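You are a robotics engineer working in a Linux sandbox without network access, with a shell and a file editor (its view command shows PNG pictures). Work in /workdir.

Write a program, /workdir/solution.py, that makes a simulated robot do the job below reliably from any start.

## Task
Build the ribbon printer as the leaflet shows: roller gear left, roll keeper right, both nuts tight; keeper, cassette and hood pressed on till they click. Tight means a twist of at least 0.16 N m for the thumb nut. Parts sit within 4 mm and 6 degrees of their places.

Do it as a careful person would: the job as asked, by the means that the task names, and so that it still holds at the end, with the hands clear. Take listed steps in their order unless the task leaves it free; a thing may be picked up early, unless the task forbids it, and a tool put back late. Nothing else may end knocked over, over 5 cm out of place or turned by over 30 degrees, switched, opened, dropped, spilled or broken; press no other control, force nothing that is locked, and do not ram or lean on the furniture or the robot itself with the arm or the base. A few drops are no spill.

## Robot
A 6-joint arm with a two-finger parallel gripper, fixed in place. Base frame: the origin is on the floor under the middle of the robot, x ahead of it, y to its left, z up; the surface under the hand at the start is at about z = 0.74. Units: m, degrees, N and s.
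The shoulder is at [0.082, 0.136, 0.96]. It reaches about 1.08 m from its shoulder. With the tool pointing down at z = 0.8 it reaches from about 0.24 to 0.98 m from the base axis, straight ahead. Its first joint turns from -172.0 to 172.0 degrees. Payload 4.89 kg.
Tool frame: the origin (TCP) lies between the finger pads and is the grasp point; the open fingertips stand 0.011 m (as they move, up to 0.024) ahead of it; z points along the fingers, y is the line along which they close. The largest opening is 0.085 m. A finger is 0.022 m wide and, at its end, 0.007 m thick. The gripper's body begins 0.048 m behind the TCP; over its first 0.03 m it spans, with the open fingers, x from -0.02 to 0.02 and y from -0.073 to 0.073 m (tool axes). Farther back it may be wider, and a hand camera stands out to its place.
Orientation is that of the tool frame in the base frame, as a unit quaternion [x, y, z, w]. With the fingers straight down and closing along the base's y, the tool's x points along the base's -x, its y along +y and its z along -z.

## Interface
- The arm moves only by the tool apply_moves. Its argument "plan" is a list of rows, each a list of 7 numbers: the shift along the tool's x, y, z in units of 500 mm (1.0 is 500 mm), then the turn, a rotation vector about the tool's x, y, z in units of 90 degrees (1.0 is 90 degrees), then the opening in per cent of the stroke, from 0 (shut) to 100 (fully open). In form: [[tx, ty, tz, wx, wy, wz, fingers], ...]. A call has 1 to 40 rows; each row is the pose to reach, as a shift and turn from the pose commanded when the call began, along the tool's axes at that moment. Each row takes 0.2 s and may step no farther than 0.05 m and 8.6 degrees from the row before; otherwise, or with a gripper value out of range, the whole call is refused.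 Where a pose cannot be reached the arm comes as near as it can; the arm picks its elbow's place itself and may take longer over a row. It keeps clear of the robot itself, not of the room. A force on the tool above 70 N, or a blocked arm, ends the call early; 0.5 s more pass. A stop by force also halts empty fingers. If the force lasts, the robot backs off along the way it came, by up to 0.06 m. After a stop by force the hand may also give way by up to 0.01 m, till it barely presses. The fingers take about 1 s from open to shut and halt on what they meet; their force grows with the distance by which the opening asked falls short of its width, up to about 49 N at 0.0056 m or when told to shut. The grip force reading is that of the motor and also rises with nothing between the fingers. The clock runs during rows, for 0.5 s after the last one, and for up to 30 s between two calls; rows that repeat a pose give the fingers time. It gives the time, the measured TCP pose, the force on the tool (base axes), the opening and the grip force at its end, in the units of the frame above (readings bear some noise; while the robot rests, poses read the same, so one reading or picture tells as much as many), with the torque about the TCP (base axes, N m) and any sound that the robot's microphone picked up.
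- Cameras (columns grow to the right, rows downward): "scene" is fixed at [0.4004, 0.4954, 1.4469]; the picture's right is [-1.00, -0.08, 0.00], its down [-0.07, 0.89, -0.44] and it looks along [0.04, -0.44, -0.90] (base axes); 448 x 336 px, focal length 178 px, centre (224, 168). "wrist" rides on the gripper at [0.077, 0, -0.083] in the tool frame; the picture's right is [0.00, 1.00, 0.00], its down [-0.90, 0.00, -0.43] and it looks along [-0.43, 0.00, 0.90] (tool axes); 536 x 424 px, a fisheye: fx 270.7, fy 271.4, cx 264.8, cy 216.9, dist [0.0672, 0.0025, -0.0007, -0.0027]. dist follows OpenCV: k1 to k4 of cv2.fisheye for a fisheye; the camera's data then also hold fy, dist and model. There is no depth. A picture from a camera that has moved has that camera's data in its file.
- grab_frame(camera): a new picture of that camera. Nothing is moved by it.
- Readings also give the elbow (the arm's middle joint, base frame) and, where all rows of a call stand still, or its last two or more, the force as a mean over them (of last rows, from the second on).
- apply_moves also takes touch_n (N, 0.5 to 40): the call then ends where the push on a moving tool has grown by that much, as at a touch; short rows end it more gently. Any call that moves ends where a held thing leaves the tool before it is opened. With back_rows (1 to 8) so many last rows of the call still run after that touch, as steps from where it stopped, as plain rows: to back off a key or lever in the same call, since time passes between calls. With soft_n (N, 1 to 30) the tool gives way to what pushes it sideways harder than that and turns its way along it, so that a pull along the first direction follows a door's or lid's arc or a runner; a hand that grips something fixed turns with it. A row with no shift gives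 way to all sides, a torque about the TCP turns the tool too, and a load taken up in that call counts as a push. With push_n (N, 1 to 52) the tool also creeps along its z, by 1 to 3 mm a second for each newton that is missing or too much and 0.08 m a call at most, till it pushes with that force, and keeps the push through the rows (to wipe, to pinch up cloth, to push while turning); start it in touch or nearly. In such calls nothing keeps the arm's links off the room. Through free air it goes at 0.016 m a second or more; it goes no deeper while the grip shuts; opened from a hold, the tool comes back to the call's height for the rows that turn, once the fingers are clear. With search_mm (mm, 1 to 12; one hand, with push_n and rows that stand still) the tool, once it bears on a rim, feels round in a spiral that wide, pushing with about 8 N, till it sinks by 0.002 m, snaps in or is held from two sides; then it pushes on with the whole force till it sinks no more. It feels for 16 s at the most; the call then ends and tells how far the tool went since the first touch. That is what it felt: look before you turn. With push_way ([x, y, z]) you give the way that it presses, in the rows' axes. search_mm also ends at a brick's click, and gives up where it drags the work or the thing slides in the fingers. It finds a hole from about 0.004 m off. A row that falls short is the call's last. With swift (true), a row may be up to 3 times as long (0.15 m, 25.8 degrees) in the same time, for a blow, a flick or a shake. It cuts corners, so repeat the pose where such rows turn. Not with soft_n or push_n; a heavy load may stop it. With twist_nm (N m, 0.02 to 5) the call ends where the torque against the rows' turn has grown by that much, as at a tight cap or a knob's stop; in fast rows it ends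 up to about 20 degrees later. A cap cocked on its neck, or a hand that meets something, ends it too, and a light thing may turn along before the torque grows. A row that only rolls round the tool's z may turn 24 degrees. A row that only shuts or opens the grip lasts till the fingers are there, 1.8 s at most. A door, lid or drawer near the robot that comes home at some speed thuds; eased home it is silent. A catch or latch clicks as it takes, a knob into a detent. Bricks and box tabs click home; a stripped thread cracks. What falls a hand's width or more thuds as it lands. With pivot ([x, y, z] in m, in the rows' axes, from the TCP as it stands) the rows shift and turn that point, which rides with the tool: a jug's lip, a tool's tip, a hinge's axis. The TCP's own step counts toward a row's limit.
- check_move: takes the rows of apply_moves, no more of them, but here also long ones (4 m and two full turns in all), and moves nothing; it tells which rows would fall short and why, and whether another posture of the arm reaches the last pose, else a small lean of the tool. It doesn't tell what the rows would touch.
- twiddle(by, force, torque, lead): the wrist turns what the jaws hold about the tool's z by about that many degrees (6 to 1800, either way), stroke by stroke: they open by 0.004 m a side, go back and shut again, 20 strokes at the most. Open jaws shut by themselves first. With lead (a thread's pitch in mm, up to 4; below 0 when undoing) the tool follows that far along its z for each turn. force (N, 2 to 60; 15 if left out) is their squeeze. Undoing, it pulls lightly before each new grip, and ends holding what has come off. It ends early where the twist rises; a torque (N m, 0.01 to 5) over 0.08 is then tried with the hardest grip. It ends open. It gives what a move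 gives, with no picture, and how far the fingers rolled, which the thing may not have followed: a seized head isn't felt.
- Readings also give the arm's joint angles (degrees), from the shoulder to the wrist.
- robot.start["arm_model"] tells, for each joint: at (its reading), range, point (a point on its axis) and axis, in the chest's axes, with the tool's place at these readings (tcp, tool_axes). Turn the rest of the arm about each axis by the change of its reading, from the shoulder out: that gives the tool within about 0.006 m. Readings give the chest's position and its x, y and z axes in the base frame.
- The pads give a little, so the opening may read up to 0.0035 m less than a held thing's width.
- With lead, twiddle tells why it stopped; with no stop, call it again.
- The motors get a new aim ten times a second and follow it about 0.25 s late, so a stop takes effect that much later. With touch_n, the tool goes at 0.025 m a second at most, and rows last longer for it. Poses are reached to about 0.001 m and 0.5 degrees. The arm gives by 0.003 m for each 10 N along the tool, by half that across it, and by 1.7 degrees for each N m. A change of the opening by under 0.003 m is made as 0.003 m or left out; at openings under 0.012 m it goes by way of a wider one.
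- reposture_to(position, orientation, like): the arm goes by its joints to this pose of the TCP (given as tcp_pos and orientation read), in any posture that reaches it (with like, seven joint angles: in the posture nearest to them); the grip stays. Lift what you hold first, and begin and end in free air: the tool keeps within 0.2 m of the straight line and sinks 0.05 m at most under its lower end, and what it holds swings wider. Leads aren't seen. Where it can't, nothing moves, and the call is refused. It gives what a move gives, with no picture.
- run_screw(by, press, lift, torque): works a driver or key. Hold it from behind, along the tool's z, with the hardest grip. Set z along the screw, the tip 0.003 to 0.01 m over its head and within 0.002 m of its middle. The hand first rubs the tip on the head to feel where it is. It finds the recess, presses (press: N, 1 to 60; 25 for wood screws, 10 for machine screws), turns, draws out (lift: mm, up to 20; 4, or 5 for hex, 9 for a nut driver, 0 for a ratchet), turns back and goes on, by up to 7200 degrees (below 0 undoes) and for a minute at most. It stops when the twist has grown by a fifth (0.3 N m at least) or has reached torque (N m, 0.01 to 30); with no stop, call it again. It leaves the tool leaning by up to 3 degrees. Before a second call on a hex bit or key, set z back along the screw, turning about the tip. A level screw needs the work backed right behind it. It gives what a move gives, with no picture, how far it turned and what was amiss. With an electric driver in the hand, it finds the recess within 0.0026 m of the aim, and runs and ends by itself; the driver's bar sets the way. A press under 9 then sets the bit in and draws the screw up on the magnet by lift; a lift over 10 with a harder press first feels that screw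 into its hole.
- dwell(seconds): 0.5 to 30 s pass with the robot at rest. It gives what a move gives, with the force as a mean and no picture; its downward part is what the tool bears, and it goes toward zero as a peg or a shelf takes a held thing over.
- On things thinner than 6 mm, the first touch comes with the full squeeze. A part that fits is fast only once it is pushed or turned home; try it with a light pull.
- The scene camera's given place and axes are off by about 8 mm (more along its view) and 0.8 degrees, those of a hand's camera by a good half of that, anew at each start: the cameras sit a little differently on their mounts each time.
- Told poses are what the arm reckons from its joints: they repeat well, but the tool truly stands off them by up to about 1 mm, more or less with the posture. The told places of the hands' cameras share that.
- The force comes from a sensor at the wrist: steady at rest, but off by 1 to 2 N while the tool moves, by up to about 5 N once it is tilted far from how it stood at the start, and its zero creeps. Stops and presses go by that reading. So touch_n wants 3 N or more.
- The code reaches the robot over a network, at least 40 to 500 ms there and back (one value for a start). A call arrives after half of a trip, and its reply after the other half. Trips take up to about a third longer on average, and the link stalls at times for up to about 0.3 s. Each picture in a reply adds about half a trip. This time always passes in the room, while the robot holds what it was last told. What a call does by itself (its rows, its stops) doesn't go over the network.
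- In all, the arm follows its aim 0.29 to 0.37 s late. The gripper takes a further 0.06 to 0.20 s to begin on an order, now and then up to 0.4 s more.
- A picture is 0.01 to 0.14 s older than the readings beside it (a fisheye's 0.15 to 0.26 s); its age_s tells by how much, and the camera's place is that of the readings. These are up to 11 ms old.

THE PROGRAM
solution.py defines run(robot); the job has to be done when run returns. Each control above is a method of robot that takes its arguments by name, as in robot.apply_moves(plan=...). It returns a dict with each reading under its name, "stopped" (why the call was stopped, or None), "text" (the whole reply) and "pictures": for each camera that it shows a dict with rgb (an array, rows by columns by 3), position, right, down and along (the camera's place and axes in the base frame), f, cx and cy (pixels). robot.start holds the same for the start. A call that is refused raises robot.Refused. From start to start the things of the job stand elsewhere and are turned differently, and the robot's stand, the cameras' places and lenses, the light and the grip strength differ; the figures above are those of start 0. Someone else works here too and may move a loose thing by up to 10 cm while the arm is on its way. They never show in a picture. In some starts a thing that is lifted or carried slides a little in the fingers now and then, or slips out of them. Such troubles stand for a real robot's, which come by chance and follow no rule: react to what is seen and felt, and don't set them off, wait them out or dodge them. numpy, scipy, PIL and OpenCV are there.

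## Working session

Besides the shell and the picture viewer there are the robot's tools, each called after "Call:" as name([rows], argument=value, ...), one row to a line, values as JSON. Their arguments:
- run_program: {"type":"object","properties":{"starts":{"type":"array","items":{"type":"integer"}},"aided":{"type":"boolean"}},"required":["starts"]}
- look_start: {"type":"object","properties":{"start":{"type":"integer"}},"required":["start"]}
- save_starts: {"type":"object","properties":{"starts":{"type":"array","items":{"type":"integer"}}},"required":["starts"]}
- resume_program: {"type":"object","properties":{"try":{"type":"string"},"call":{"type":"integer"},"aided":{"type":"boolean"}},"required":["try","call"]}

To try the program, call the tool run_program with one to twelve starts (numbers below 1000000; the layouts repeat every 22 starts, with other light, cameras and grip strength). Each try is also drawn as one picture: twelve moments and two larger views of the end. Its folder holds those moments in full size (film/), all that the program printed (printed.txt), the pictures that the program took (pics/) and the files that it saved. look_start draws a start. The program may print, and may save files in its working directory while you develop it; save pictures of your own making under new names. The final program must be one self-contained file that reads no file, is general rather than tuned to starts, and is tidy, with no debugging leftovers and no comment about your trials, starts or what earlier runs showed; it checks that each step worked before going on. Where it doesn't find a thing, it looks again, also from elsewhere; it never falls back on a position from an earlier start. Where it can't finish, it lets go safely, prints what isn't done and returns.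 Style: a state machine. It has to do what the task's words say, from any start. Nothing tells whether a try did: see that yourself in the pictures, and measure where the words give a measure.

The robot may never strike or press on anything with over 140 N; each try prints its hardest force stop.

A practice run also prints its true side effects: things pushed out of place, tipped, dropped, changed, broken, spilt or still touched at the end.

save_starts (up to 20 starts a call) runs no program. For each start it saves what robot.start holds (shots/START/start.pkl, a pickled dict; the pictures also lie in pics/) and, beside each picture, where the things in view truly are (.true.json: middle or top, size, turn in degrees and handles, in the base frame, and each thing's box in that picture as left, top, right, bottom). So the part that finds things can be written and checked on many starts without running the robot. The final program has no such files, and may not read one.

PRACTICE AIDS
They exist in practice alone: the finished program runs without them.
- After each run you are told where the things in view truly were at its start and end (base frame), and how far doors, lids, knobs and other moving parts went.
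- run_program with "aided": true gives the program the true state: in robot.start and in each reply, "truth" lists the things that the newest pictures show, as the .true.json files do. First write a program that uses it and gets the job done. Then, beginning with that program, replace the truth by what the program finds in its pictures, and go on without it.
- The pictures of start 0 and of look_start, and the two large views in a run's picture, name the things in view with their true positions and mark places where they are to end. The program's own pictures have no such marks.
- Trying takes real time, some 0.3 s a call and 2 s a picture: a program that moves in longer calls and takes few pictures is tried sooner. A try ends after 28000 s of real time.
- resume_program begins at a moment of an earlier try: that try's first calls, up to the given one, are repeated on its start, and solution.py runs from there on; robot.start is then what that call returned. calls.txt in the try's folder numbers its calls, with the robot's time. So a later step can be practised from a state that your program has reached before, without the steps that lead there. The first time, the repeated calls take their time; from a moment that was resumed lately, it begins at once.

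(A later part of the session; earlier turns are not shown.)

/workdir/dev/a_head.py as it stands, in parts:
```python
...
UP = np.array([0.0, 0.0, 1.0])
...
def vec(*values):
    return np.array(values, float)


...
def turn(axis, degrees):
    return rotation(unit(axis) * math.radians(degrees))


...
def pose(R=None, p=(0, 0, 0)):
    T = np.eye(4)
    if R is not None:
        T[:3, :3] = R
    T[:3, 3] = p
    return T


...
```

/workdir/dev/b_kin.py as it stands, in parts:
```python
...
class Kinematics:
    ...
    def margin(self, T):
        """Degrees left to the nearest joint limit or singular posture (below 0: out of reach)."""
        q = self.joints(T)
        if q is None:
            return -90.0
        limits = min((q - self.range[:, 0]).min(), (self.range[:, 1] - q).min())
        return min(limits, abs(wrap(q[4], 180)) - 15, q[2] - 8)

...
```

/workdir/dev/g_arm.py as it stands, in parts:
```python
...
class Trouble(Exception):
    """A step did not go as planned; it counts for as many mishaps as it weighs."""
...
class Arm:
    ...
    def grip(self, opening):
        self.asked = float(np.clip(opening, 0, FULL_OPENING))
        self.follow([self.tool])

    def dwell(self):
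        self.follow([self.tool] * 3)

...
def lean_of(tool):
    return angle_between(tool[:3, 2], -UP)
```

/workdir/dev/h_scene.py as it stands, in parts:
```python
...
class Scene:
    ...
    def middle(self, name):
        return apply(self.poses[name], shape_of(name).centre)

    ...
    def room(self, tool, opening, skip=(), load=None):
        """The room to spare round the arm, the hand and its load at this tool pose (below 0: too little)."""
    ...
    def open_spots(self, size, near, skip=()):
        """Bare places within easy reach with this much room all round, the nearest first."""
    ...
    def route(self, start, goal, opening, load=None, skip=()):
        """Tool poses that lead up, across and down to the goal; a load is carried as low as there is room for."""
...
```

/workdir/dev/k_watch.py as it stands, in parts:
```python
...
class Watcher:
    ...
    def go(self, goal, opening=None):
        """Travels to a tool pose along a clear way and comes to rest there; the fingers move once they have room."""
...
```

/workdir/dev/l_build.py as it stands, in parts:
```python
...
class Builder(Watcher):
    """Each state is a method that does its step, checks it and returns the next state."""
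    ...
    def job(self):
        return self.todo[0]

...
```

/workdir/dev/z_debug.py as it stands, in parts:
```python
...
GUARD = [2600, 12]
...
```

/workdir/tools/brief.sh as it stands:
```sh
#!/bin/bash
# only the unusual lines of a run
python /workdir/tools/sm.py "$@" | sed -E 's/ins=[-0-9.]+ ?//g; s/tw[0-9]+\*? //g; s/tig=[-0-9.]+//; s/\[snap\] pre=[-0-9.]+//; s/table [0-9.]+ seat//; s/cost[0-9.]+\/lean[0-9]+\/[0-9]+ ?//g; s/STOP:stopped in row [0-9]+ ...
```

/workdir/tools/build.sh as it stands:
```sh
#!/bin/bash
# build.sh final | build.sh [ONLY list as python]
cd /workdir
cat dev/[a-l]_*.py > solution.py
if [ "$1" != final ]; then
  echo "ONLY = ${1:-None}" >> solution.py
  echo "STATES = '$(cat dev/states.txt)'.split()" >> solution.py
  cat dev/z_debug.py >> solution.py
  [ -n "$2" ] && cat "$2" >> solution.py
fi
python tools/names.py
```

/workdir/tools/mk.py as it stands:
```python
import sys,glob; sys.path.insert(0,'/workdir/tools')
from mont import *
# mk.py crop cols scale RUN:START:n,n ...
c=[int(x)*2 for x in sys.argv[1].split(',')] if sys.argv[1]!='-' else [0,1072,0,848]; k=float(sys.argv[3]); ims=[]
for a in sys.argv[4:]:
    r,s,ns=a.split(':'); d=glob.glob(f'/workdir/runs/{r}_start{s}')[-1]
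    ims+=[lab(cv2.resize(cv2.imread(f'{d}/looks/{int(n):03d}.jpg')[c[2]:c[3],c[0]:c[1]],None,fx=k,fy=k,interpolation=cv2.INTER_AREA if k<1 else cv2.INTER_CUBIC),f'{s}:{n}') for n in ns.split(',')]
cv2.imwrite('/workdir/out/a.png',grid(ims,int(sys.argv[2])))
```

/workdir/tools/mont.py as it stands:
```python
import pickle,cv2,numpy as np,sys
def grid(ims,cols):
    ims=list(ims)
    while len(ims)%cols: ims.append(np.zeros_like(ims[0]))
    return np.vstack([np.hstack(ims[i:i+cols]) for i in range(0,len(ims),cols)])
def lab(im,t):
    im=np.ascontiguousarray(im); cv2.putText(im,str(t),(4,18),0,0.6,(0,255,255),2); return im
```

```bash
cd /workdir && tools/brief.sh 033; cat dev/t_drop.py dev/t_early.py dev/t_odd.py; cat /tmp/cfg.py
```

```text
== 033_start419
   spindle {sweep 2}  [79.2 -0.5 -81.5]  
   nut 1 rea[29]:nut 1=0.74/4.8mm 
   hood G[69]6.6mm/0.9 
== 033_start421
   spindle {sweep 5}  [74.7 -0.8 -81.4] {ex 11 True up[-0.01 1.00 0.05] z31 flat 0.68 free 0.00} /fitup-0.3 <set_down> {search spindle 15} {ex 20 True up[-0.04 0.95 -0.30] z21 flat 0.69 free 0.69} {found 20} cpu-plan31 /fitup-0.3 <set_down> {search spindle 25} {ex 30 True up[-0.11 0.95 -0.30] z20 flat 0.69 free 0.71} {found 30} cpu-plan33 ali[34]:block=0.00/0.0mm <find_guide> ali[36]:block=0.00/0.0mm ali[37]:block=0.
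   hood rea[88]:hood=0.81/3.3mm 
== 033_start422
   spindle {sweep 3 cassette=0.49}  [77.9 1.7 -82.0]  
== 033_start423
   spindle {sweep 3}  [76.6 -1.5 -83.5] {ex 9 True up[-0.01 0.96 0.29] z36 flat 0.70 free 0.00} cpu-align18 SPIRAL 
   nut 1 SPIRAL 
   cassette /fitup1.0 rea[45]:cassette=0.83/4.5mm <set_down> 
== 033_start424
   spindle {sweep 2 cassette=0.48}  [79.4 -3.5 -84.7]  
   cassette rea[39]:cassette=0.00/0.0mm G[43]4.4mm/1.1 
   hood ali[73]:body=0.23/0.3mm 
== 033_start425
   spindle {sweep 4 cassette=0.44}  [74.0 5.1 -76.6] {ex 9 True up[0.00 0.00 1.00] z16 flat 0.85 free 0.00}  
   cassette /fitup1.0 rea[43]:cassette=0.01/1.1mm 
== 033_start426
   spindle {sweep 3}  [73.1 -1.3 -86.6] {ex 9 True up[-0.17 0.91 0.38] z38 flat 0.71 free 0.00} 
   head /fetchup1.0 <set_down> 
   nut 2 rea[38]:nut 2=0.00/0.0mm 
   cassette SPIRAL 
== 033_start427
   spindle {sweep 3}  [74.5 -2.6 -79.5]  
   nut 2 the held thing left the tool {DROP 36} <recover> {search nut 2 36} {ex 41 True up[0.00 0.00 1.00] z7 flat 0.73 free 0.73} {found 41} 
   cassette SPIRAL  ver[53]:cassette=0.63/4.4mm ver[54]:body=0.52/4.5mm
   roll SPIRAL SPIRAL {!! 59 the roll didn't go in} <recover> G[60]5.3mm/2.0 ali[61]:spindle=0.79/5.8mm 
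== 033_start428
   spindle {sweep 3}  [76.9 3.4 -91.5]  
   cassette SPIRAL 
== 033_start429
   spindle {sweep 4}  [79.1 1.2 -87.4]  
   cassette rea[45]:cassette=0.00/0.0mm 
== 033_start430
   spindle {sweep 2}  [76.5 2.3 -87.3]  
   nut 2 rea[33]:nut 2=0.10/2.8mm 
== 033_start431
   spindle {sweep 2}  [75.9 4.2 -79.1] {ex 8 True up[0.04 0.86 0.50] z39 flat 0.62 free 0.00} ver[14]:block=0.24/0.1mm

# ======== practice only: drops each part once, on purpose, to try the recovery
_carry = Builder.carry; _dropped = set(); _rng = None
def carry(self):
    global _rng
    _rng = _rng or np.random.default_rng(int(self.arm.lens.focal[0] * 1000) + SEED)
    name = self.job.part; arm = self.arm
    if name in DROP and name not in _dropped and self.final:
        _dropped.add(name)
        for _ in range(200):
            if _rng.random() < OVER: spot = self.seat[:3, 3] + _rng.normal(0, 0.025, 3) * (1, 1, 0) + UP * _rng.uniform(0.03, 0.07)
            else: spot = self.scene.open_spots(0.06, self.scene.middle("body"))[_rng.integers(4)] + UP * _rng.uniform(0.07, 0.13)
            R = turn(UP, _rng.uniform(-60, 60)) @ arm.tool[:3, :3] @ turn(vec(0, 1, 0), _rng.uniform(-TILT, TILT))
            tool = pose(R, spot + UP * 0.02)
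            if lean_of(tool) < 68 and arm.model.margin(tool) > 8 and self.scene.room(tool, 0.085, load=self.load) > 0.016 and self.scene.route(arm.tool, tool, arm.opening, self.load): break
        self.go(tool); w = arm.asked; arm.grip(arm.opening + 0.012); arm.dwell(); arm.grip(w)
        raise Trouble(f"DROP up{(tool @ self.grasp)[2, 2]:.1f} z{(tool[2, 3] - 0.74) * 1000:.0f}")
    return _carry(self)
Builder.carry = carry

# ======== practice only: lets each part fall once early in its carry
_carry = Builder.carry; _dropped = set(); _rng = None
GUARD[:] = [3600, 14]
def carry(self):
    global _rng
    _rng = _rng or np.random.default_rng(int(self.arm.lens.focal[0] * 1000) + SEED)
    name = self.job.part; arm = self.arm
    if name in DROP and name not in _dropped and self.final:
        _dropped.add(name)
        goal = self.tool_for(shifted(self.seat, (self.job.entry + CLEARANCE) * UP), self.move.place)
        path = self.scene.route(arm.tool, goal, arm.opening, self.load)
        k = int(_rng.integers(2, max(3, min(len(path) - 2, ROWS)))); w = arm.asked; rows = []
        for i, T in enumerate(path[:k + 3]):
            D = inverse(arm.tool) @ T
            rows.append([*(D[:3, 3] / 0.5).tolist(), *(np.degrees(rotvec_of(D[:3, :3])) / 90).tolist(), 100 * (w if i < k else arm.opening + 0.014) / 0.085])
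        arm.call("apply_moves", plan=rows); arm.asked = arm.opening + 0.01; arm.dwell(); arm.grip(w)
        raise Trouble(f"DROP {k}/{len(path)} z{(arm.tool[2, 3] - 0.74) * 1000:.0f}")
    return _carry(self)
Builder.carry = carry

# ======== practice only: rare paths
GUARD[:] = [3600, 14]
_done = set(); _R = {}
def _mode(self):
    if "m" not in _R:
        _R["rng"] = np.random.default_rng(int(self.arm.lens.focal[0] * 1000))
        _R["m"] = MODE(self); log("     NOTE mode", _R["m"])
    return _R["m"]
_carry, _tighten, _insert = Builder.carry, Builder.tighten, Builder.insert
def carry(self):
    name = self.job.part
    if _mode(self) == "moved" and self.final and name not in _done and name in ("spindle", "roller", "nut 1", "cassette", "roll", "reel", "hood"):
        _done.add(name); root = "block" if name in ("spindle", "roll") else "body"; sc = self.scene; T = sc.poses[root]
        riders = [root] + [n for n in sc.bases if sc.bases[n] == root or sc.bases.get(sc.bases[n]) == root]
        for _ in range(300):
            G = shifted(T, heading(_R["rng"].uniform(0, 360)) * _R["rng"].uniform(0.04, 0.09)) @ pose(turn(UP, _R["rng"].uniform(-12, 12)))
            if sc.gaps(apply(G, skin_of(root)), tuple(riders)).min() > 0.02 and np.linalg.norm((G[:3, 3] - self.arm.tool[:3, 3])[:2]) > 0.15:
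                sc.put(root, G); log("     NOTE shifted", root, _rel(T, G)); break
    return _carry(self)
def insert(self):
    name = self.job.part
    if _mode(self) == "aside" and name not in _done:
        _done.add(name); self.jams = 2
        if name == "hood": self.mishaps = 20
        raise Trouble("DROP jam")
    return _insert(self)
def tighten(self):
    name = self.job.part
    if _mode(self) == "aside" and name + "t" not in _done:
        _done.add(name + "t")
        if name == "nut 2": self.arm.screw(720, force=15)
        self.lose(name); raise Trouble("DROP nut")
    return _tighten(self)
Builder.carry, Builder.tighten, Builder.insert = carry, tighten, insert
MODE = lambda b: "moved" if b.scene.poses["body"][1, 3] > 0.1 else "aside"
DROP=['spindle','roller','head','nut 1','nut 2','cassette','roll','keeper','reel','hood']; ROWS=14; SEED=0
```

```bash
cd /workdir && sed -n '/^plan cassette/,/^plan keeper/p' runs/033_start427/log.txt | cut -c1-220
```

```text
plan cassette
     cost 1.6 lean 0/0 fit up1.0 open 79 final True
reach cassette
   668s apply 18  d [-92.1 -155.3 -34.9] z83.8 w79.2/0   
   look 48
     fit cassette 0.80 [0.07 0.20 0.00][0.0 0.0 0.5]
take cassette
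   670s apply 2  d [1.1 -0.3 -15.8] z68.0 w79.2/0   
   673s apply 9 {'touch_n': 6} d [-0.8 -0.6 -34.1] z33.9 F [-0.5 -0.1 0.4] M [0.03 -0.08 0.03] w79.2/0   
   675s apply 1  d [0.0 0.0 0.3] z34.2 w56.0/49   
   look 49
     fit cassette 0.45 [-0.11 0.33 0.00][0.0 0.0 0.1]
   678s apply 4  d [-0.2 -0.1 14.9] z49.4 w56.0/50   
   look 50
     grasp True [-0.12 -0.04 0.09] [0.1 -0.1 -0.1]
carry cassette
   686s apply 28  d [159.3 197.1 19.4] z68.3 w56.0/49   
align cassette
   look 51
     grasp True [-0.46 0.02 0.35] [-0.0 -0.2 0.0]
     fit body 0.48 [-0.05 -0.41 0.00][0.0 0.0 -0.1]
   690s apply 5  d [-1.2 0.0 -11.3] z56.9 w56.0/50   
   look 52
     grasp True [0.00 0.00 0.00] [0.0 0.0 0.0]
     fit body 0.56 [0.03 0.07 0.00][0.0 0.0 -0.0]
     cpu 4
insert cassette
   695s apply 7 {'touch_n': 5} d [0.7 0.0 -9.4] z47.9 F [-0.2 0.0 -0.5] M [-0.05 -0.19 -0.04] w56.0/49 stopped in row 7: TOUCH  
   713s apply 4 {'push_n': 10, 'search_mm': 3, 'push_way': '[-0.00 0.00 1.00]'} d [-3.6 2.1 -4.4] z43.5 F [5.2 -3.9 6.1] M [-0.05 -0.37 0.14] w56.0/49   {'the tool went since the first touch': [-0.0035, 0.0019, 0.0]}
   714s apply 1 {'touch_n': 5} d [0.1 0.0 0.2] z43.7 F [-0.1 -0.8 1.1] M [0.03 -0.13 0.02] w56.0/49 stopped in row 1: TOUCH  
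     above seat 0.8
press cassette
   717s apply 10 {'push_n': 48, 'push_way': '[-0.01 0.01 1.00]'} d [0.5 -0.5 -2.7] z41.0 F [-13.1 4.4 45.5] M [0.35 0.00 -0.01] w56.0/50  ['snap'] 
   719s apply 5 {'push_n': 2, 'push_way': '[-0.00 0.01 1.00]'} d [0.0 0.0 0.1] z41.1 F [2.0 -1.9 1.3] M [0.04 -0.28 -0.01] w56.0/49   
     above seat -1.8
release cassette
   721s apply 1  d [0.0 -0.1 0.0] z41.1 w63.6/0   
   723s apply 5  d [0.0 1.3 33.9] z75.0 w63.6/0   
verify cassette
   look 53
     fit body 0.39 [-1.07 2.32 0.00][0.0 0.0 0.4]
     fit cassette 0.63 [-0.85 -4.26 0.26][0.2 -0.0 -0.1]
   726s apply 6  d [2.7 -2.6 48.1] z122.6 w70.8/0   
   look 54
     fit body 0.52 [-0.66 -4.45 0.00][0.0 0.0 0.1]
     fit cassette 0.69 [-0.11 -0.31 0.23][-0.5 0.0 -0.1]
     TRUTH cassette [-1 -26 24] yaw 0 tilt 0
tick_off cassette
plan roll
     cost 0.1 lean 0/0 fit up1.0 open 78 final True
reach roll
   731s apply 16  d [90.1 306.9 -26.2] z96.4 w78.7/0   
   look 55
     fit roll 0.76 [0.91 0.28 0.00][0.0 0.0 0.0]
take roll
   733s apply 2  d [0.5 -0.1 -15.6] z81.3 w78.7/0   
   736s apply 10 {'touch_n': 6} d [0.8 -0.1 -35.4] z45.9 F [-0.7 -0.1 0.2] M [0.01 -0.10 0.01] w78.7/0   
   739s apply 1  d [0.0 0.0 0.2] z46.1 w53.2/50   
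   look 56
     fit roll 0.59 [0.37 0.45 0.00][0.0 0.0 0.0]
   741s apply 4  d [-0.2 -0.2 14.4] z60.2 w53.2/49   
   look 57
     grasp True [0.08 0.00 -0.04] [-0.0 0.1 -0.0]
carry roll
   747s apply 17  d [-26.3 -123.4 112.0] z172.1 w52.4/46   
align roll
   look 58
     grasp True [-0.11 -0.04 0.28] [0.0 0.2 0.0]
     fit spindle 0.81 [-0.36 0.03 -0.00][0.0 -0.0 -1.9]
   749s apply 5  d [-1.1 0.4 -10.9] z161.2 w52.4/46   
   look 59
     grasp True [0.00 0.00 0.00] [0.0 0.0 0.0]
     fit spindle 0.80 [0.25 -0.05 0.00][-0.0 0.0 0.9]
insert roll
   757s apply 30 {'touch_n': 5} d [0.9 -0.7 -78.2] z82.9 F [-0.7 -0.1 0.5] M [0.01 -0.10 0.01] w52.1/31 stopped in row 30: TOUCH  
   775s apply 4 {'push_n': 10, 'search_mm': 3, 'push_way': '[0.01 -0.01 1.00]'} d [2.6 0.8 -0.5] z82.4 F [-0.6 2.5 7.7] M [0.04 0.04 0.00] w52.1/31   {'the tool went since the first touch': [0.0026, 0.0007, -0.0003]}
   776s apply 3 {'touch_n': 5} d [0.2 -0.6 0.0] z82.4 F [-1.2 0.0 0.7] M [-0.01 -0.14 0.00] w52.1/31 stopped in row 3: TOUCH  
   794s apply 4 {'push_n': 10, 'search_mm': 3, 'push_way': '[0.01 0.00 1.00]'} d [3.3 0.6 -0.1] z82.3 F [-2.0 2.8 8.0] M [-0.13 -0.11 0.04] w52.1/32   {'the tool went since the first touch': [0.0031, 0.0006, -0.0003]}
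   795s apply 3 {'touch_n': 5} d [0.0 -0.1 0.0] z82.3 F [-1.5 0.6 0.4] M [-0.07 -0.23 0.01] w52.1/30 stopped in row 3: TOUCH  
     NOTE !! 59 the roll didn't go in
recover roll
   797s apply 3  d [0.0 0.0 0.0] z82.3 w52.1/31   
   801s apply 16  d [0.3 -0.9 78.6] z160.9 w52.1/30   
   look 60
     grasp True [1.12 -0.07 5.22] [-0.2 -2.0 -0.0]
carry roll
   804s apply 4  d [-5.2 -0.1 16.5] z177.2 w52.1/31   
align roll
   look 61
     grasp True [0.14 0.01 -0.23] [0.0 -0.0 -0.0]
     fit spindle 0.79 [5.61 -1.65 0.00][-0.0 0.0 0.9]
   806s apply 5  d [6.4 0.4 -12.4] z165.5 w52.1/30   
   look 62
     grasp True [0.00 0.00 0.00] [0.0 0.0 0.0]
     fit spindle 0.80 [0.06 0.03 -0.00][-0.0 0.0 0.0]
insert roll
   815s apply 30 {'touch_n': 5} d [0.1 -0.3 -81.5] z83.7 F [-1.3 0.1 0.6] M [-0.01 -0.19 0.03] w52.1/31 stopped in row 30: TOUCH  
     above seat 1.8
release roll
   816s apply 1  d [0.0 0.0 0.0] z83.7 w62.4/0   
   818s apply 5  d [1.3 -0.2 35.0] z118.7 w62.4/0   
verify roll
   look 63
     fit spindle 0.62 [-1.02 0.13 -0.00][0.0 -0.0 -0.0]
     fit roll 0.81 [0.18 0.24 0.01][-0.1 0.3 -0.0]
     TRUTH roll [815 -120 795] yaw -90 tilt 0
tick_off roll
plan keeper
```

```bash
cd /workdir && cat > dev/t_flip.py <<'EOF'

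# ======== practice only: drops the cassette (and head) tilted, several times
GUARD[:] = [3600, 14]
_carry = Builder.carry; _dropped = collections.Counter(); _rng = None
def carry(self):
    global _rng
    _rng = _rng or np.random.default_rng(int(self.arm.lens.focal[0] * 1000) + 1)
    name = self.job.part; arm = self.arm
    times = {"cassette": 3, "head": 1}.get(name, 0)
    if _dropped[name] < times and (self.final or _dropped[name] == 1):
        _dropped[name] += 1
        for _ in range(400):
            spot = self.scene.open_spots(0.07, self.scene.middle("body"))[_rng.integers(3)] + UP * _rng.uniform(0.07, 0.11)
            R = turn(UP, _rng.uniform(-60, 60)) @ arm.tool[:3, :3] @ turn(vec(0, 1, 0), _rng.choice([-1, 1]) * _rng.uniform(45, 110))
            tool = pose(R, spot + UP * 0.02)
            if lean_of(tool) < 68 and arm.model.margin(tool) > 8 and self.scene.room(tool, 0.085, load=self.load) > 0.016 and self.scene.route(arm.tool, tool, arm.opening, self.load): break
        self.go(tool); w = arm.asked; arm.grip(arm.opening + 0.012); arm.dwell(); arm.grip(w)
        self.mishaps = self.attempts = 0
        raise Trouble(f"DROP up{(tool @ self.grasp)[2, 2]:.1f} z{(tool[2, 3] - 0.74) * 1000:.0f}")
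    return _carry(self)
Builder.carry = carry
EOF
tools/build.sh "['spindle','roller','head','cassette']" dev/t_flip.py
```

```text
(no output)
```

Call:
run_program(starts=[432,433,434,435,436,437], aided=true)

```text
start 432: the program ran to its end; ended at 651 s after 208 calls; force stops 0; side effects: none; picture: runs/034_start432/film.png
truly, at the start (base frame, m): printer body middle [0.319, -0.683, 0.774], turned 45.0 degrees; roll spindle middle [0.622, -0.483, 0.792], turned -2.0 degrees; blank label roll middle [0.665, -0.601, 0.764], turned 91.0 degrees; platen roller middle [0.399, -0.507, 0.759], turned -130.0 degrees; print head middle [0.222, -0.869, 0.745], turned -42.0 degrees; roll keeper middle [0.45, -0.566, 0.747], turned 52.0 degrees; ribbon cassette middle [0.217, -0.534, 0.756], turned -120.0 degrees; roll hood middle [0.135, -0.95, 0.764], turned -109.0 degrees; thumb nut middle [0.121, -0.722, 0.747], turned -26.0 degrees; thumb nut middle [-0.006, -0.702, 0.747], turned 53.0 degrees; roller rest middle [0.4, -0.507, 0.751], turned -130.0 degrees; spindle block middle [0.488, -0.658, 0.754], turned -135.0 degrees
truly, at the end (base frame, m): printer body middle [0.319, -0.683, 0.774], turned 45.0 degrees; roll spindle middle [0.487, -0.657, 0.796], turned -11.0 degrees; blank label roll middle [0.665, -0.601, 0.764], turned 91.0 degrees; platen roller middle [0.368, -0.731, 0.771], turned 46.0 degrees; print head middle [0.376, -0.739, 0.79], turned 46.0 degrees; roll keeper middle [0.45, -0.566, 0.747], turned 52.0 degrees; ribbon cassette middle [0.186, -0.546, 0.756], turned -131.0 degrees; roll hood middle [0.135, -0.95, 0.764], turned -109.0 degrees; thumb nut middle [0.121, -0.722, 0.747], turned -26.0 degrees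; thumb nut middle [-0.006, -0.702, 0.747], turned 53.0 degrees; roller rest middle [0.399, -0.507, 0.751], turned -130.0 degrees; spindle block middle [0.487, -0.657, 0.754], turned -135.0 degrees
Not done: cassette on body

start 433: the program ran to its end; ended at 797 s after 258 calls; force stops 0; side effects: none; picture: runs/034_start433/film.png
truly, at the start (base frame, m): printer body middle [0.557, 0.508, 0.774], turned 5.0 degrees; roll spindle middle [0.284, 0.715, 0.792], turned 41.0 degrees; blank label roll middle [0.33, 0.584, 0.764], turned -96.0 degrees; platen roller middle [0.408, 0.39, 0.759], turned 12.0 degrees; print head middle [0.59, 0.303, 0.745], turned -55.0 degrees; roll keeper middle [0.308, 0.491, 0.747], turned -142.0 degrees; roll hood middle [0.714, 0.421, 0.764], turned 88.0 degrees; thumb nut middle [0.694, 0.527, 0.747], turned 97.0 degrees; thumb nut middle [0.842, 0.393, 0.747], turned 89.0 degrees
truly, at the end (base frame, m): printer body middle [0.556, 0.508, 0.774], turned 5.0 degrees; roll spindle middle [0.42, 0.61, 0.796], turned 18.0 degrees; blank label roll middle [0.33, 0.584, 0.764], turned -96.0 degrees; platen roller middle [0.563, 0.44, 0.771], turned 5.0 degrees; print head middle [0.564, 0.427, 0.79], turned 5.0 degrees; roll keeper middle [0.308, 0.491, 0.747], turned -142.0 degrees; ribbon cassette middle [0.559, 0.482, 0.764], turned 5.0 degrees; roll hood middle [0.714, 0.421, 0.764], turned 88.0 degrees; thumb nut middle [0.694, 0.527, 0.747], turned 97.0 degrees; thumb nut middle [0.842, 0.393, 0.747], turned 89.0 degrees; spindle block middle [0.42, 0.61, 0.754], turned 0.0 degrees; roller rest middle [0.408, 0.39, 0.751], turned 12.0 degrees; leaflet middle [0.565, 0.804, 0.873], turned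 3.0 degrees
All steps are done.

start 434: the program ran to its end; ended at 1129 s after 229 calls; force stops 0; side effects: none; picture: runs/034_start434/film.png
truly, at the start (base frame, m): printer body middle [0.546, 0.592, 0.774], turned 25.0 degrees; roll spindle middle [0.293, 0.724, 0.76], turned 180.0 degrees; blank label roll middle [0.231, 0.801, 0.764], turned -41.0 degrees; platen roller middle [0.36, 0.454, 0.759], turned 0.0 degrees; print head middle [0.46, 0.391, 0.745], turned 0.0 degrees; roll keeper middle [0.212, 0.673, 0.747], turned 83.0 degrees; ribbon cassette middle [0.748, 0.565, 0.756], turned 12.0 degrees; roll hood middle [0.727, 0.684, 0.764], turned 172.0 degrees; thumb nut middle [0.675, 0.478, 0.747], turned -85.0 degrees; thumb nut middle [0.706, 0.334, 0.747], turned -5.0 degrees; roller rest middle [0.36, 0.455, 0.751], turned 0.0 degrees; spindle block middle [0.352, 0.59, 0.754], turned 30.0 degrees
truly, at the end (base frame, m): printer body middle [0.546, 0.592, 0.774], turned 25.0 degrees; roll spindle middle [0.351, 0.589, 0.796], turned -163.0 degrees; blank label roll middle [0.231, 0.801, 0.764], turned -41.0 degrees; platen roller middle [0.575, 0.53, 0.771], turned 25.0 degrees; print head middle [0.423, 0.481, 0.745], turned -72.0 degrees; roll keeper middle [0.212, 0.673, 0.747], turned 83.0 degrees; ribbon cassette middle [0.748, 0.565, 0.756], turned 12.0 degrees; roll hood middle [0.727, 0.684, 0.764], turned 172.0 degrees; thumb nut middle [0.675, 0.478, 0.747], turned -85.0 degrees; roller rest middle [0.35, 0.452, 0.751], turned 0.0 degrees; spindle block middle [0.352, 0.59, 0.754], turned 30.0 degrees; leaflet middle [0.53, 0.873, 0.873], turned 0.0 degrees
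Not done: head on body, cassette on body

start 435: the program ran to its end; ended at 1109 s after 304 calls; force stops 0; side effects: none; picture: runs/034_start435/film.png
truly, at the start (base frame, m): printer body middle [0.571, 0.568, 0.774], turned -1.0 degrees; roll spindle middle [0.429, 0.437, 0.792], turned -24.0 degrees; blank label roll middle [0.303, 0.74, 0.764], turned -67.0 degrees; platen roller middle [0.42, 0.516, 0.759], turned 4.0 degrees; print head middle [0.562, 0.407, 0.745], turned -20.0 degrees; roll keeper middle [0.284, 0.527, 0.747], turned 141.0 degrees; ribbon cassette middle [0.758, 0.477, 0.756], turned -50.0 degrees; roll hood middle [0.755, 0.634, 0.764], turned 7.0 degrees; thumb nut middle [0.676, 0.472, 0.747], turned -102.0 degrees; thumb nut middle [0.835, 0.356, 0.747], turned -119.0 degrees; roller rest middle [0.42, 0.516, 0.751], turned 4.0 degrees
truly, at the end (base frame, m): printer body middle [0.571, 0.563, 0.774], turned -4.0 degrees; roll spindle middle [0.419, 0.61, 0.796], turned -11.0 degrees; blank label roll middle [0.303, 0.74, 0.764], turned -67.0 degrees; platen roller middle [0.567, 0.494, 0.771], turned -4.0 degrees; print head middle [0.566, 0.484, 0.79], turned -4.0 degrees; roll keeper middle [0.284, 0.527, 0.747], turned 141.0 degrees; ribbon cassette middle [0.57, 0.537, 0.764], turned 176.0 degrees; roll hood middle [0.755, 0.634, 0.764], turned 7.0 degrees; thumb nut middle [0.676, 0.472, 0.747], turned -102.0 degrees; thumb nut middle [0.835, 0.356, 0.747], turned -119.0 degrees; spindle block middle [0.42, 0.61, 0.754], turned 0.0 degrees; roller rest middle [0.42, 0.517, 0.751], turned 4.0 degrees; leaflet middle [0.58, 0.824, 0.873], turned 0.0 degrees; staple carton middle [0.86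, 0.8, 0.755], turned -6.0 degrees; rubber band carton middle [0.91, 0.732, 0.753], turned -3.0 degrees
All steps are done.

start 436: the program ran to its end; ended at 894 s after 257 calls; force stops 0; side effects: none; picture: runs/034_start436/film.png
truly, at the start (base frame, m): printer body middle [0.65, 0.254, 0.774], turned -157.0 degrees; roll spindle middle [0.447, 0.489, 0.796], turned 9.0 degrees; blank label roll middle [0.338, 0.606, 0.764], turned 157.0 degrees; platen roller middle [0.452, 0.3, 0.759], turned 20.0 degrees; print head middle [0.579, 0.464, 0.745], turned 135.0 degrees; roll keeper middle [0.31, 0.426, 0.747], turned -92.0 degrees; ribbon cassette middle [0.927, 0.427, 0.756], turned 36.0 degrees; roll hood middle [0.8, 0.488, 0.764], turned -155.0 degrees; thumb nut middle [0.836, 0.144, 0.747], turned -176.0 degrees; roller rest middle [0.452, 0.3, 0.751], turned 20.0 degrees
truly, at the end (base frame, m): printer body middle [0.649, 0.255, 0.774], turned -157.0 degrees; roll spindle middle [0.447, 0.489, 0.796], turned 9.0 degrees; blank label roll middle [0.338, 0.606, 0.764], turned 157.0 degrees; platen roller middle [0.622, 0.318, 0.771], turned -157.0 degrees; print head middle [0.617, 0.328, 0.79], turned -157.0 degrees; roll keeper middle [0.31, 0.426, 0.747], turned -92.0 degrees; ribbon cassette middle [0.638, 0.278, 0.764], turned -157.0 degrees; roll hood middle [0.8, 0.488, 0.764], turned -155.0 degrees; thumb nut middle [0.827, 0.336, 0.747], turned 56.0 degrees; thumb nut middle [0.836, 0.144, 0.747], turned -176.0 degrees; roller rest middle [0.452, 0.3, 0.751], turned 20.0 degrees; spindle block middle [0.447, 0.489, 0.754], turned 9.0 degrees
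All steps are done.

start 437: the program ran to its end; ended at 1438 s after 417 calls; force stops 0; side effects: none; picture: runs/034_start437/film.png
truly, at the start (base frame, m): printer body middle [0.647, -0.148, 0.774], turned -101.0 degrees; roll spindle middle [0.445, -0.074, 0.792], turned 71.0 degrees; blank label roll middle [0.855, 0.142, 0.764], turned -94.0 degrees; platen roller middle [0.645, 0.044, 0.759], turned -112.0 degrees; print head middle [0.472, -0.452, 0.745], turned 92.0 degrees; roll keeper middle [0.624, 0.201, 0.747], turned 48.0 degrees; ribbon cassette middle [0.773, -0.467, 0.756], turned -92.0 degrees; roll hood middle [0.691, -0.319, 0.764], turned -19.0 degrees; thumb nut middle [0.462, -0.252, 0.747], turned 139.0 degrees; thumb nut middle [0.564, -0.4, 0.747], turned -109.0 degrees; roller rest middle [0.646, 0.043, 0.751], turned -112.0 degrees; spindle block middle [0.76, 0.03, 0.754], turned -90.0 degrees; leaflet middle [0.933, -0.119, 0.873], turned -92.0 degrees
truly, at the end (base frame, m): printer body middle [0.647, -0.148, 0.774], turned -101.0 degrees; roll spindle middle [0.76, 0.031, 0.796], turned 84.0 degrees; blank label roll middle [0.855, 0.142, 0.764], turned -94.0 degrees; platen roller middle [0.579, -0.133, 0.771], turned -101.0 degrees; print head middle [0.568, -0.132, 0.79], turned -100.0 degrees; roll keeper middle [0.624, 0.201, 0.747], turned 48.0 degrees; ribbon cassette middle [0.621, -0.142, 0.764], turned 79.0 degrees; roll hood middle [0.691, -0.319, 0.764], turned -19.0 degrees; thumb nut middle [0.462, -0.252, 0.747], turned 139.0 degrees; thumb nut middle [0.564, -0.4, 0.747], turned -109.0 degrees; roller rest middle [0.646, 0.043, 0.751], turned -112.0 degrees; spindle block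 middle [0.76, 0.03, 0.754], turned -90.0 degrees; leaflet middle [0.933, -0.119, 0.873], turned -92.0 degrees; rubber band carton middle [0.882, -0.46, 0.753], turned -93.0 degrees; staple carton middle [0.95, -0.41, 0.755], turned -96.0 degrees
All steps are done.
```

```bash
cd /workdir && python tools/sm.py 034 | sed -E 's/ins=[-0-9.]+ ?//g; s/STOP:stopped in row [0-9]+: //g; s/cpu-[a-z_]+[0-9]+ ?//g' | grep -vE '^   (spindle|roller)' | cut -c1-2200
```

```text
== 034_start432
   head {!! 27 DROP up0.5 z113} <recover> {search head 27} {ex 32 True up[0.00 0.00 1.00] z5 flat 0.64 free 0.63} {found 32} 
   cassette {!! 41 DROP up0.7 z94} <recover> {search cassette 41} {ex 46 True up[0.00 -1.00 -0.00] z16 flat 0.31 free 0.77} {found 46} cost9.3/lean54/36/fitup1.0 {!! 46 apply_moves was refused: row 1 steps farther than a row can; nothing moved} <recover> cost9.3/lean54/36/fitup1.0 {!! 47 the fingers didn't close squarely on the cassette} <recover> {search cassette 47} {ex 52 True up[0.00 -1.00 -0.00] z16 flat 0.66 free 0.79} {found 52} cost9.3/lean54/36/fitup1.0 {!! 52 apply_moves was refused: row 1 steps farther than a row can; nothing moved} <recover> cost9.3/lean54/36/fitup1.0 {!! 53 the fingers didn't close squarely on the cassette} <recover> {search cassette 53} {ex 58 True up[0.00 -1.00 -0.00] z16 flat 0.67 free 0.78} {found 58} cost9.3/lean54/36/fitup1.0 {!! 58 apply_moves was refused: row 1 steps farther than a row can; nothing moved} <recover> cost9.3/lean54/36/fitup1.0 {!! 59 the fingers didn't close squarely on the cassette} <recover> {search cassette 59} {ex 64 True up[0.00 -1.00 -0.00] z16 flat 0.64 free 0.77} {found 64} cost9.3/lean54/36/fitup1.0 {!! 64 apply_moves was refused: row 1 steps farther than a row can; nothing moved} <recover> cost9.3/lean54/36/fitup1.0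 {!! 65 the fingers didn't close squarely on the cassette} <recover> {search cassette 65} {ex 70 True up[0.00 -1.00 -0.00] z16 flat 0.66 free 0.80} {found 70} cost9.3/lean54/36/fitup1.0 {!! 70 apply_moves was refused: row 1 steps farther than a row can; nothing moved} <give_up>
   END 651.0 left ['cassette']
== 034_start433
   head {!! 23 DROP up0.5 z113} <recover> {search head 23} {ex 28 True up[-0.40 -0.09 0.91] z29 flat 0.22 free 0.56} {found 28} 
   cassette cost10.6/lean38/38/fetchup1.0 rea[35]:cassette=0.71/3.0mm <set_down> G[38]6.6mm/12.6 rea[39]:cassette=0.18/0.7mm {!! 42 DROP up0.5 z100} <recover> {search cassette 42} {ex 47 True up[0.00 -1.00 -0.00] z16 flat 0.33 free 0.79} {found 47} cost12.0/lean35/55/turnup1.0 {!! 50 DROP up1.0 z101} <recover> {search cassette 50} {ex 55 True up[0.00 0.00 1.00] z16 flat 0.88 free 0.88} {found 55} [thud] {!! 58 DROP up0.6 z114} <recover> {search cassette 58} {ex 63 True up[0.00 -1.00 -0.00] z16 flat 0.31 free 0.78} {found 63} cost4.5/lean0/0/turnup0.0 <set_down> {search cassette 67} {ex 72 True up[0.00 0.00 -1.00] z16 flat 0.79 free 0.80} {found 72} cost12.3/lean45/45/turnup0.0 <set_down> G[76]2.6mm/0.5 {search cassette 76} {ex 81 True up[0.00 0.00 1.00] z16 flat 0.87 free 0.87} {found 81} it sank and bears again, or is held from two sides   SPIRAL [snap] pre=-2.7
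   END 797.0 left []
== 034_start434
   head {!! 34 DROP up0.5 z114} <recover> {search head 34} {ex 39 True up[0.00 -0.18 0.98] z9 flat 0.53 free 0.68} {found 39} touch-take {!! 40 the fingers didn't close squarely on the head} <recover> {search head 40} {ex 45 True up[0.00 -0.18 0.98] z9 flat 0.68 free 0.68} {found 45} touch-take {!! 46 the fingers didn't close squarely on the head} <recover> {search head 46} {ex 51 True up[0.00 -0.18 0.98] z9 flat 0.68 free 0.68} {found 51} touch-take {!! 52 the fingers didn't close squarely on the head} <recover> {search head 52} {ex 57 True up[0.00 -0.18 0.98] z9 flat 0.69 free 0.69} {found 57} touch-take {!! 58 the fingers didn't close squarely on the head} <recover> {search head 58} {ex 63 True up[0.00 -0.18 0.98] z9 flat 0.69 free 0.69} {found 63} touch-take {!! 64 the fingers didn't close squarely on the head} <recover> {search head 64} {ex 69 True up[0.00 0.00 1.00] z5 flat 0.66 free 0.69} {found 69} touch-take {!! 70 the fingers didn't close squarely on the head} <recover> {search head 70} {ex 75 True up[0.00 0.00 1.00] z5 flat 0.66 free 0.66} {found 75} touch-take {!! 76 the fingers didn't close squarely on the head} <recover> {search head 76} {ex 81 True up[0.00 0.00 1.00] z5 flat 0.66 free 0.66} {found 81} touch-take {!! 82 the fingers didn't close squarely on the head} <recover> {search head 82} {ex 87 True up[0.00 0.00 1.00] z5 flat 0.66 free 0.66} {found 87} touch-take {!! 88 the fingers didn't close squarely on the head} <give_up>
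   END 1129.0 left ['head', 'cassette']
== 034_start435
   head {!! 25 DROP up0.5 z114} <recover> {search head 25} {ex 30 True up[-0.00 0.01 -1.00] z6 flat 0.12 free 0.68} {found 30} cost9.6/lean35/55/turnup0.0 <set_down> {search head 34} {ex 39 True up[-1.00 0.00 0.00] z55 flat 0.47 free 0.21} {found 39} cost8.9/lean54/36 rea[40]:head=0.22/0.8mm SPIRAL ver[45]:body=0.63/4.9mm
   cassette {!! 46 the fingers didn't close squarely on the cassette} <recover> {search cassette 46} {ex 51 True up[0.00 0.00 1.00] z16 flat 0.85 free 0.85} {found 51} {!! 54 DROP up0.7 z94} <recover> {search cassette 54} {ex 59 True up[0.00 -1.00 -0.00] z16 flat 0.36 free 0.88} {found 59} cost11.7/lean35/55/turnup1.0 {!! 62 DROP up1.0 z104} <recover> {search cassette 62} {ex 67 True up[0.00 1.00 0.00] z16 flat 0.33 free 0.81} {found 67} cost15.2/lean35/55/turnup1.0 <set_down> G[71]2.1mm/0.2 {search cassette 71} {ex 76 True up[-0.00 -0.00 1.00] z16 flat 0.86 free 0.85} {found 76} [thud] {!! 79 DROP up0.6 z115} <recover> {search cassette 79} {ex 84 True up[0.00 1.00 0.00] z16 flat 0.36 free 0.88} {found 84} cost8.9/lean54/36/fitup1.0 the held thing left the tool {!! 87 the arm was stopped on its way (stopped in row 25: the held thing left the tool; the commanded pose is now the measured one)} <recover> {search cassette 87} {ex 92 True up[0.00 -1.00 -0.00] z16 flat 0.33 free 0.88} {found 92} cost11.9/lean35/55/turnup1.0 the held thing left the tool ['thud'] [thud] {!! 95 the arm was stopped on its way (stopped in row 28: the held thing left the tool; the commanded pose is now the measured one)} <recover> {search cassette 95} {ex 100 True up[0.00 0.00 1.00] z16 flat 0.87 free 0.87} {found 100} [snap] pre=-1.2
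   END 1108.7 left []
== 034_start436
   head rea[23]:head=0.00/0.0mm {!! 23 the head isn't where it was} <recover> {search head 23} {ex 28 True up[0.00 0.00 1.00] z5 flat 0.66 free 0.66} {found 28} {!! 31 DROP up0.5 z113} <recover> {search head 31} {ex 36 True up[0.00 -0.01 -1.00] z6 flat 0.43 free 0.71} {found 36} cost13.0/lean45/45/turnup0.0 <set_down> {search head 40} {ex 45 True up[-1.00 0.00 0.00] z57 flat 0.46 free 0.11} {found 45} cost8.7/lean44/46 it sank and bears again, or is held from two sides   SPIRAL 
   cassette cost2.2/lean12/12/fitup1.0 <set_down> {!! 59 DROP up0.7 z94} <recover> {search cassette 59} {ex 64 True up[0.00 -1.00 -0.00] z16 flat 0.36 free 0.86} {found 64} cost9.4/lean54/36/fitup1.0 G[67]6.0mm/16.4 {!! 67 DROP up0.9 z92} <recover> {search cassette 67} {ex 72 True up[0.00 0.00 1.00] z16 flat 0.82 free 0.83} {found 72} {!! 75 DROP up0.5 z100} <recover> {search cassette 75} {ex 80 True up[0.00 -1.00 -0.00] z16 flat 0.33 free 0.81} {found 80} cost9.4/lean54/36/fitup1.0 G[83]7.2mm/17.1 <set_down> G[84]7.5mm/2.4 rea[85]:cassette=0.85/4.9mm SPIRAL [snap] pre=-3.4
   END 893.9 left []
== 034_start437
   head {!! 29 DROP up0.5 z114} <recover> {search head 29} {ex 34 True up[0.00 -0.01 -1.00] z5 flat 0.36 free 0.61} {found 34} cost10.1/lean55/35/turnup0.0 <set_down> {search head 38} {ex 43 True up[-1.00 -0.00 -0.00] z56 flat 0.61 free 0.26} {found 43} cost8.1/lean54/36 G[47]LOST22.7mm/7.6 {!! 47 the head doesn't show well in the fingers} <recover> G[48]14.5mm/2.7 G[49]12.7mm/3.8 it sank and bears again, or is held from two sides   SPIRAL 
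   cassette {!! 56 DROP up0.7 z95} <recover> {search cassette 56} {ex 61 True up[0.00 -1.00 -0.00] z16 flat 0.31 free 0.72} {found 61} cost12.3/lean35/55/turnup1.0 {!! 64 DROP up1.0 z104} <recover> {search cassette 64} {ex 69 True up[0.00 0.00 -1.00] z16 flat 0.28 free 0.64} {found 69} cost11.7/lean55/35/turnup0.0 G[72]9.4mm/6.9 the held thing left the tool {!! 72 the arm was stopped on its way (stopped in row 34: the held thing left the tool; the commanded pose is now the measured one)} <recover> {search cassette 72} {ex 77 True up[0.00 0.00 -1.00] z16 flat 0.30 free 0.73} {found 77} cost11.7/lean35/55/turnup0.0 <set_down> G[81]9.3mm/5.8 {search cassette 81} {ex 86 True up[0.00 0.00 -1.00] z16 flat 0.58 free 0.59} {found 86} cost11.6/lean55/35/turnup0.0 G[89]8.4mm/6.0 <set_down> {search cassette 90} {ex 95 True up[0.00 1.00 0.00] z16 flat 0.66 free 0.71} {found 95} cost12.0/lean45/45/turnup1.0 the held thing left the tool {!! 98 the arm was stopped on its way (stopped in row 7: the held thing left the tool; the commanded pose is now the measured one)} <recover> {search cassette 98} {ex 103 True up[0.00 0.00 -1.00] z16 flat 0.31 free 0.74} {found 103} cost11.7/lean35/55/turnup0.0 <set_down> G[107]9.5mm/6.3 {search cassette 107} {ex 112 True up[0.00 0.00 -1.00] z16 flat 0.67 free 0.68} {found 112} cost11.7/lean55/35/turnup0.0 G[115]9.1mm/6.3 <set_down> G[116]5.4mm/9.1 {search cassette 116} {ex 121 True up[-0.00 1.00 0.00] z16 flat 0.70 free 0.71} {found 121} cost12.1/lean45/45/turnup1.0 <set_down> {search cassette 125} {ex 130 True up[-0.00 -0.01 1.00] z17 flat 0.78 free 0.78} {found 130} {!! 133 DROP up0.5 z100} <recover> {search cassette 133} {ex 138 True up[0.00 -1.00 -0.00] z16 flat 0.26 free 0.59} {found 138} cost9.4/lean54/36/fitup1.0 <set_down> it sank and bears again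, or is held from two sides   SPIRAL [snap] [pop] pre=-4.1 [snap]
   END 1437.5 left []
```

```bash
cd /workdir && grep -n "ex 46" -A32 runs/034_start432/log.txt | cut -c1-200; echo ......; grep -n "ex 39" -A22 runs/034_start434/log.txt | cut -c1-200; echo .....; tail -45 runs/034_start437/log.txt | cut -c1-220
```

```text
237:     NOTE ex 46 True up[0.00 -1.00 -0.00] z16 flat 0.31 free 0.77
238-     NOTE found 46
239-     cost 9.3 lean 54/36 fit up1.0 open 79 final False
240-     cpu 31
241-reach cassette
242-   392s apply 40  d [-43.4 24.7 -14.3] z110.9 w79.6/0   {'out of reach, approached as far as the arm can': "row 27 (row 27: the arm would meet the robot's body; short by 0.002 m and 4.0 degrees)"}
243-     NOTE !! 46 apply_moves was refused: row 1 steps farther than a row can; nothing moved
244-recover cassette
245-   394s apply 6  d [-15.8 10.9 23.6] z134.5 w79.6/0   {'out of reach, approached as far as the arm can': "row 4 (row 4: the arm would meet the robot's body; short by 0.01 m and 0.0 degrees)"}
246-plan cassette
247-     cost 9.3 lean 54/36 fit up1.0 open 79 final False
248-reach cassette
249-   396s apply 19  d [0.3 -0.1 0.8] z135.3 w79.6/0   {'out of reach, approached as far as the arm can': "row 1 (row 1: the arm would meet the robot's body; short by 0.004 m and 0.0 degrees)"}
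250-   look 47
251-     fit cassette 0.77 [-0.20 0.00 -0.05][0.0 -0.2 -0.0]
252-take cassette
253-   398s apply 13  d [0.0 0.0 0.0] z135.1 w79.6/0   {'out of reach, approached as far as the arm can': "row 1 (row 1: the arm would meet the robot's body; short by 0.008 m and 6.0 degrees)"}
254-   399s apply 26 {'touch_n': 6} d [4.9 -2.7 -15.2] z119.9 F [-0.7 -0.2 2.9] M [0.19 0.16 0.03] w79.6/0   {'out of reach, approached as far as the arm can': "row 5 (row 5: the arm would meet the ro
255-   401s apply 1  d [0.0 0.3 -1.0] z118.9 w46.7/0   
256-     NOTE !! 47 the fingers didn't close squarely on the cassette
257-recover cassette
258-   402s apply 1  d [0.0 0.0 0.0] z118.9 w56.8/0   
259-   403s apply 6  d [0.1 -0.4 0.8] z119.7 w56.8/0   {'out of reach, approached as far as the arm can': "row 1 (row 1: the arm would meet the robot's body; short by 0.009 m and 0.0 degrees)"}
260-plan cassette
261-     NOTE search cassette 47
262-   405s apply 19  d [-0.1 0.9 4.6] z124.3 w70.8/0   {'out of reach, approached as far as the arm can': "row 1 (row 1: the arm would meet the robot's body; short by 0.006 m and 0.0 degrees)"}
263-   look 48
264-   406s apply 11  d [0.0 0.0 0.0] z124.3 w70.8/0   {'out of reach, approached as far as the arm can': "row 1 (row 1: the arm would meet the robot's body; short by 0.016 m and 0.0 degrees)"}
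265-   look 49
266-     fit cassette 0.75 [-0.05 0.00 0.01][0.0 0.1 0.0]
267-   415s apply 17  d [42.3 -26.6 6.6] z130.9 w70.8/0   
268-   look 50
269-   420s apply 16  d [0.5 0.6 0.1] z130.9 w70.8/0   
......
199:     NOTE ex 39 True up[0.00 -0.18 0.98] z9 flat 0.53 free 0.68
200-     NOTE found 39
201-     cost 2.7 lean 10/0 fit up1.0 open 60 final True
202-     cpu 54
203-reach head
204-   398s apply 34  d [12.4 4.2 -43.7] z77.1 w60.1/0   
205-   look 40
206-     fit head 0.57 [0.44 0.32 0.06][0.0 -0.0 0.1]
207-take head
208-   402s apply 2  d [-3.5 -0.9 -15.2] z61.9 w60.1/0   
209-   404s apply 9 {'touch_n': 6} d [-3.8 -0.9 -27.2] z34.7 F [1.7 0.3 3.1] M [-0.02 0.14 0.03] w60.1/0 stopped in row 8: TOUCH  
210-     NOTE !! 40 the fingers didn't close squarely on the head
211-recover head
212-   406s apply 6  d [6.6 2.4 39.4] z74.1 w60.1/0   
213-plan head
214-     NOTE search head 40
215-   413s apply 25  d [-11.7 -4.5 146.0] z220.1 w69.9/0   
216-   look 41
217-   417s apply 16  d [1.2 -0.1 -0.2] z219.8 w69.9/0   
218-   look 42
219-     fit head 0.59 [-0.19 -0.56 -0.10][-0.0 0.0 -0.0]
220-   437s apply 17  d [-0.6 -0.1 -96.3] z123.6 w69.9/0   
221-   look 43
.....
   1402s apply 4  d [-0.6 0.0 14.6] z49.9 w55.9/36   
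   look 145
     grasp True [-0.01 0.07 0.38] [-0.1 1.4 -0.2]
carry cassette
   1407s apply 20  d [68.3 -196.3 18.3] z68.2 w55.9/37   
align cassette
   look 146
     grasp True [-0.29 -0.18 -0.21] [0.1 -2.1 0.2]
     fit body 0.41 [-1.25 0.48 0.00][0.0 0.0 0.1]
   1412s apply 5  d [0.1 1.7 -11.3] z57.0 w55.9/37   
   look 147
     grasp True [0.00 0.00 0.00] [0.0 0.0 0.0]
     fit body 0.43 [-0.11 0.12 0.00][0.0 0.0 0.0]
   1415s apply 4  d [0.0 0.1 -0.2] z56.4 w55.9/36   
   look 148
     grasp True [0.00 0.00 0.00] [0.0 0.0 0.0]
     fit body 0.50 [0.22 -0.35 0.00][0.0 0.0 -0.2]
     cpu 6
insert cassette
   1418s apply 7 {'touch_n': 5} d [0.4 -0.6 -5.1] z51.5 F [-0.9 0.4 -0.3] M [0.03 -0.14 0.01] w55.9/37 stopped in row 6: TOUCH  
   1426s apply 4 {'push_n': 10, 'search_mm': 3, 'push_way': '[-0.01 0.00 1.00]'} d [0.4 1.0 -6.8] z44.7 F [-0.3 -0.6 1.1] M [0.03 -0.16 0.01] w55.9/37 stopped in row 4: it sank and bears again, or is held from two sides 
   1427s apply 2 {'touch_n': 5} d [0.1 -0.1 0.0] z44.7 F [-0.7 0.1 1.1] M [0.02 -0.16 0.00] w55.9/37 stopped in row 2: TOUCH  
     above seat 1.7
press cassette
   1430s apply 10 {'push_n': 48, 'push_way': '[0.00 0.01 1.00]'} d [1.1 -0.8 -6.2] z38.5 F [-10.2 2.6 47.7] M [0.59 0.15 0.06] w55.9/38  ['snap'] 
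   1431s apply 5 {'push_n': 2, 'push_way': '[0.00 -0.00 1.00]'} d [-0.3 0.5 0.4] z38.9 F [-0.1 -1.2 3.7] M [0.11 -0.15 -0.02] w55.9/37  ['pop'] 
     above seat -4.1
release cassette
   1432s apply 1  d [-1.0 0.6 -1.2] z37.7 w62.9/0  ['snap'] 
   1434s apply 5  d [-0.1 0.3 35.3] z73.0 w62.9/0   
verify cassette
   look 149
     fit body 0.48 [-0.48 0.20 0.00][0.0 0.0 0.0]
     fit cassette 0.59 [-0.61 -1.37 -0.42][-1.2 0.3 -0.2]
     TRUTH cassette [-1 -27 24] yaw -180 tilt 0
tick_off cassette
plan 
finish 
   1438s apply 9  d [26.1 -5.8 121.6] z194.5 w70.7/0   
   look 150
     fit body 0.76 [0.11 -0.31 0.00][0.0 0.0 -0.1]
     fit head 0.52 [-0.86 0.00 0.00][0.0 0.0 0.6]
     fit cassette 0.82 [-0.59 -0.60 0.00][0.0 0.0 0.0]
     fit hood 0.66 [1.49 0.37 0.00][0.0 0.0 -0.2]
END 1437.5 left [] body [-0 -0 34] yaw 0 tilt 0; spindle [760 31 796] yaw 84 tilt 0; roll [855 142 764] yaw -94 tilt 0; roller [-2 -70 31] yaw 0 tilt 9; head [-1 -81 50] yaw 1 tilt 0; keeper [624 201 747] yaw 48 tilt 0; 
```

```bash
cd /workdir && python tools/mk.py - 3 0.5 034:434:35,37,38,39,40,70
```

```text
(no output)
```

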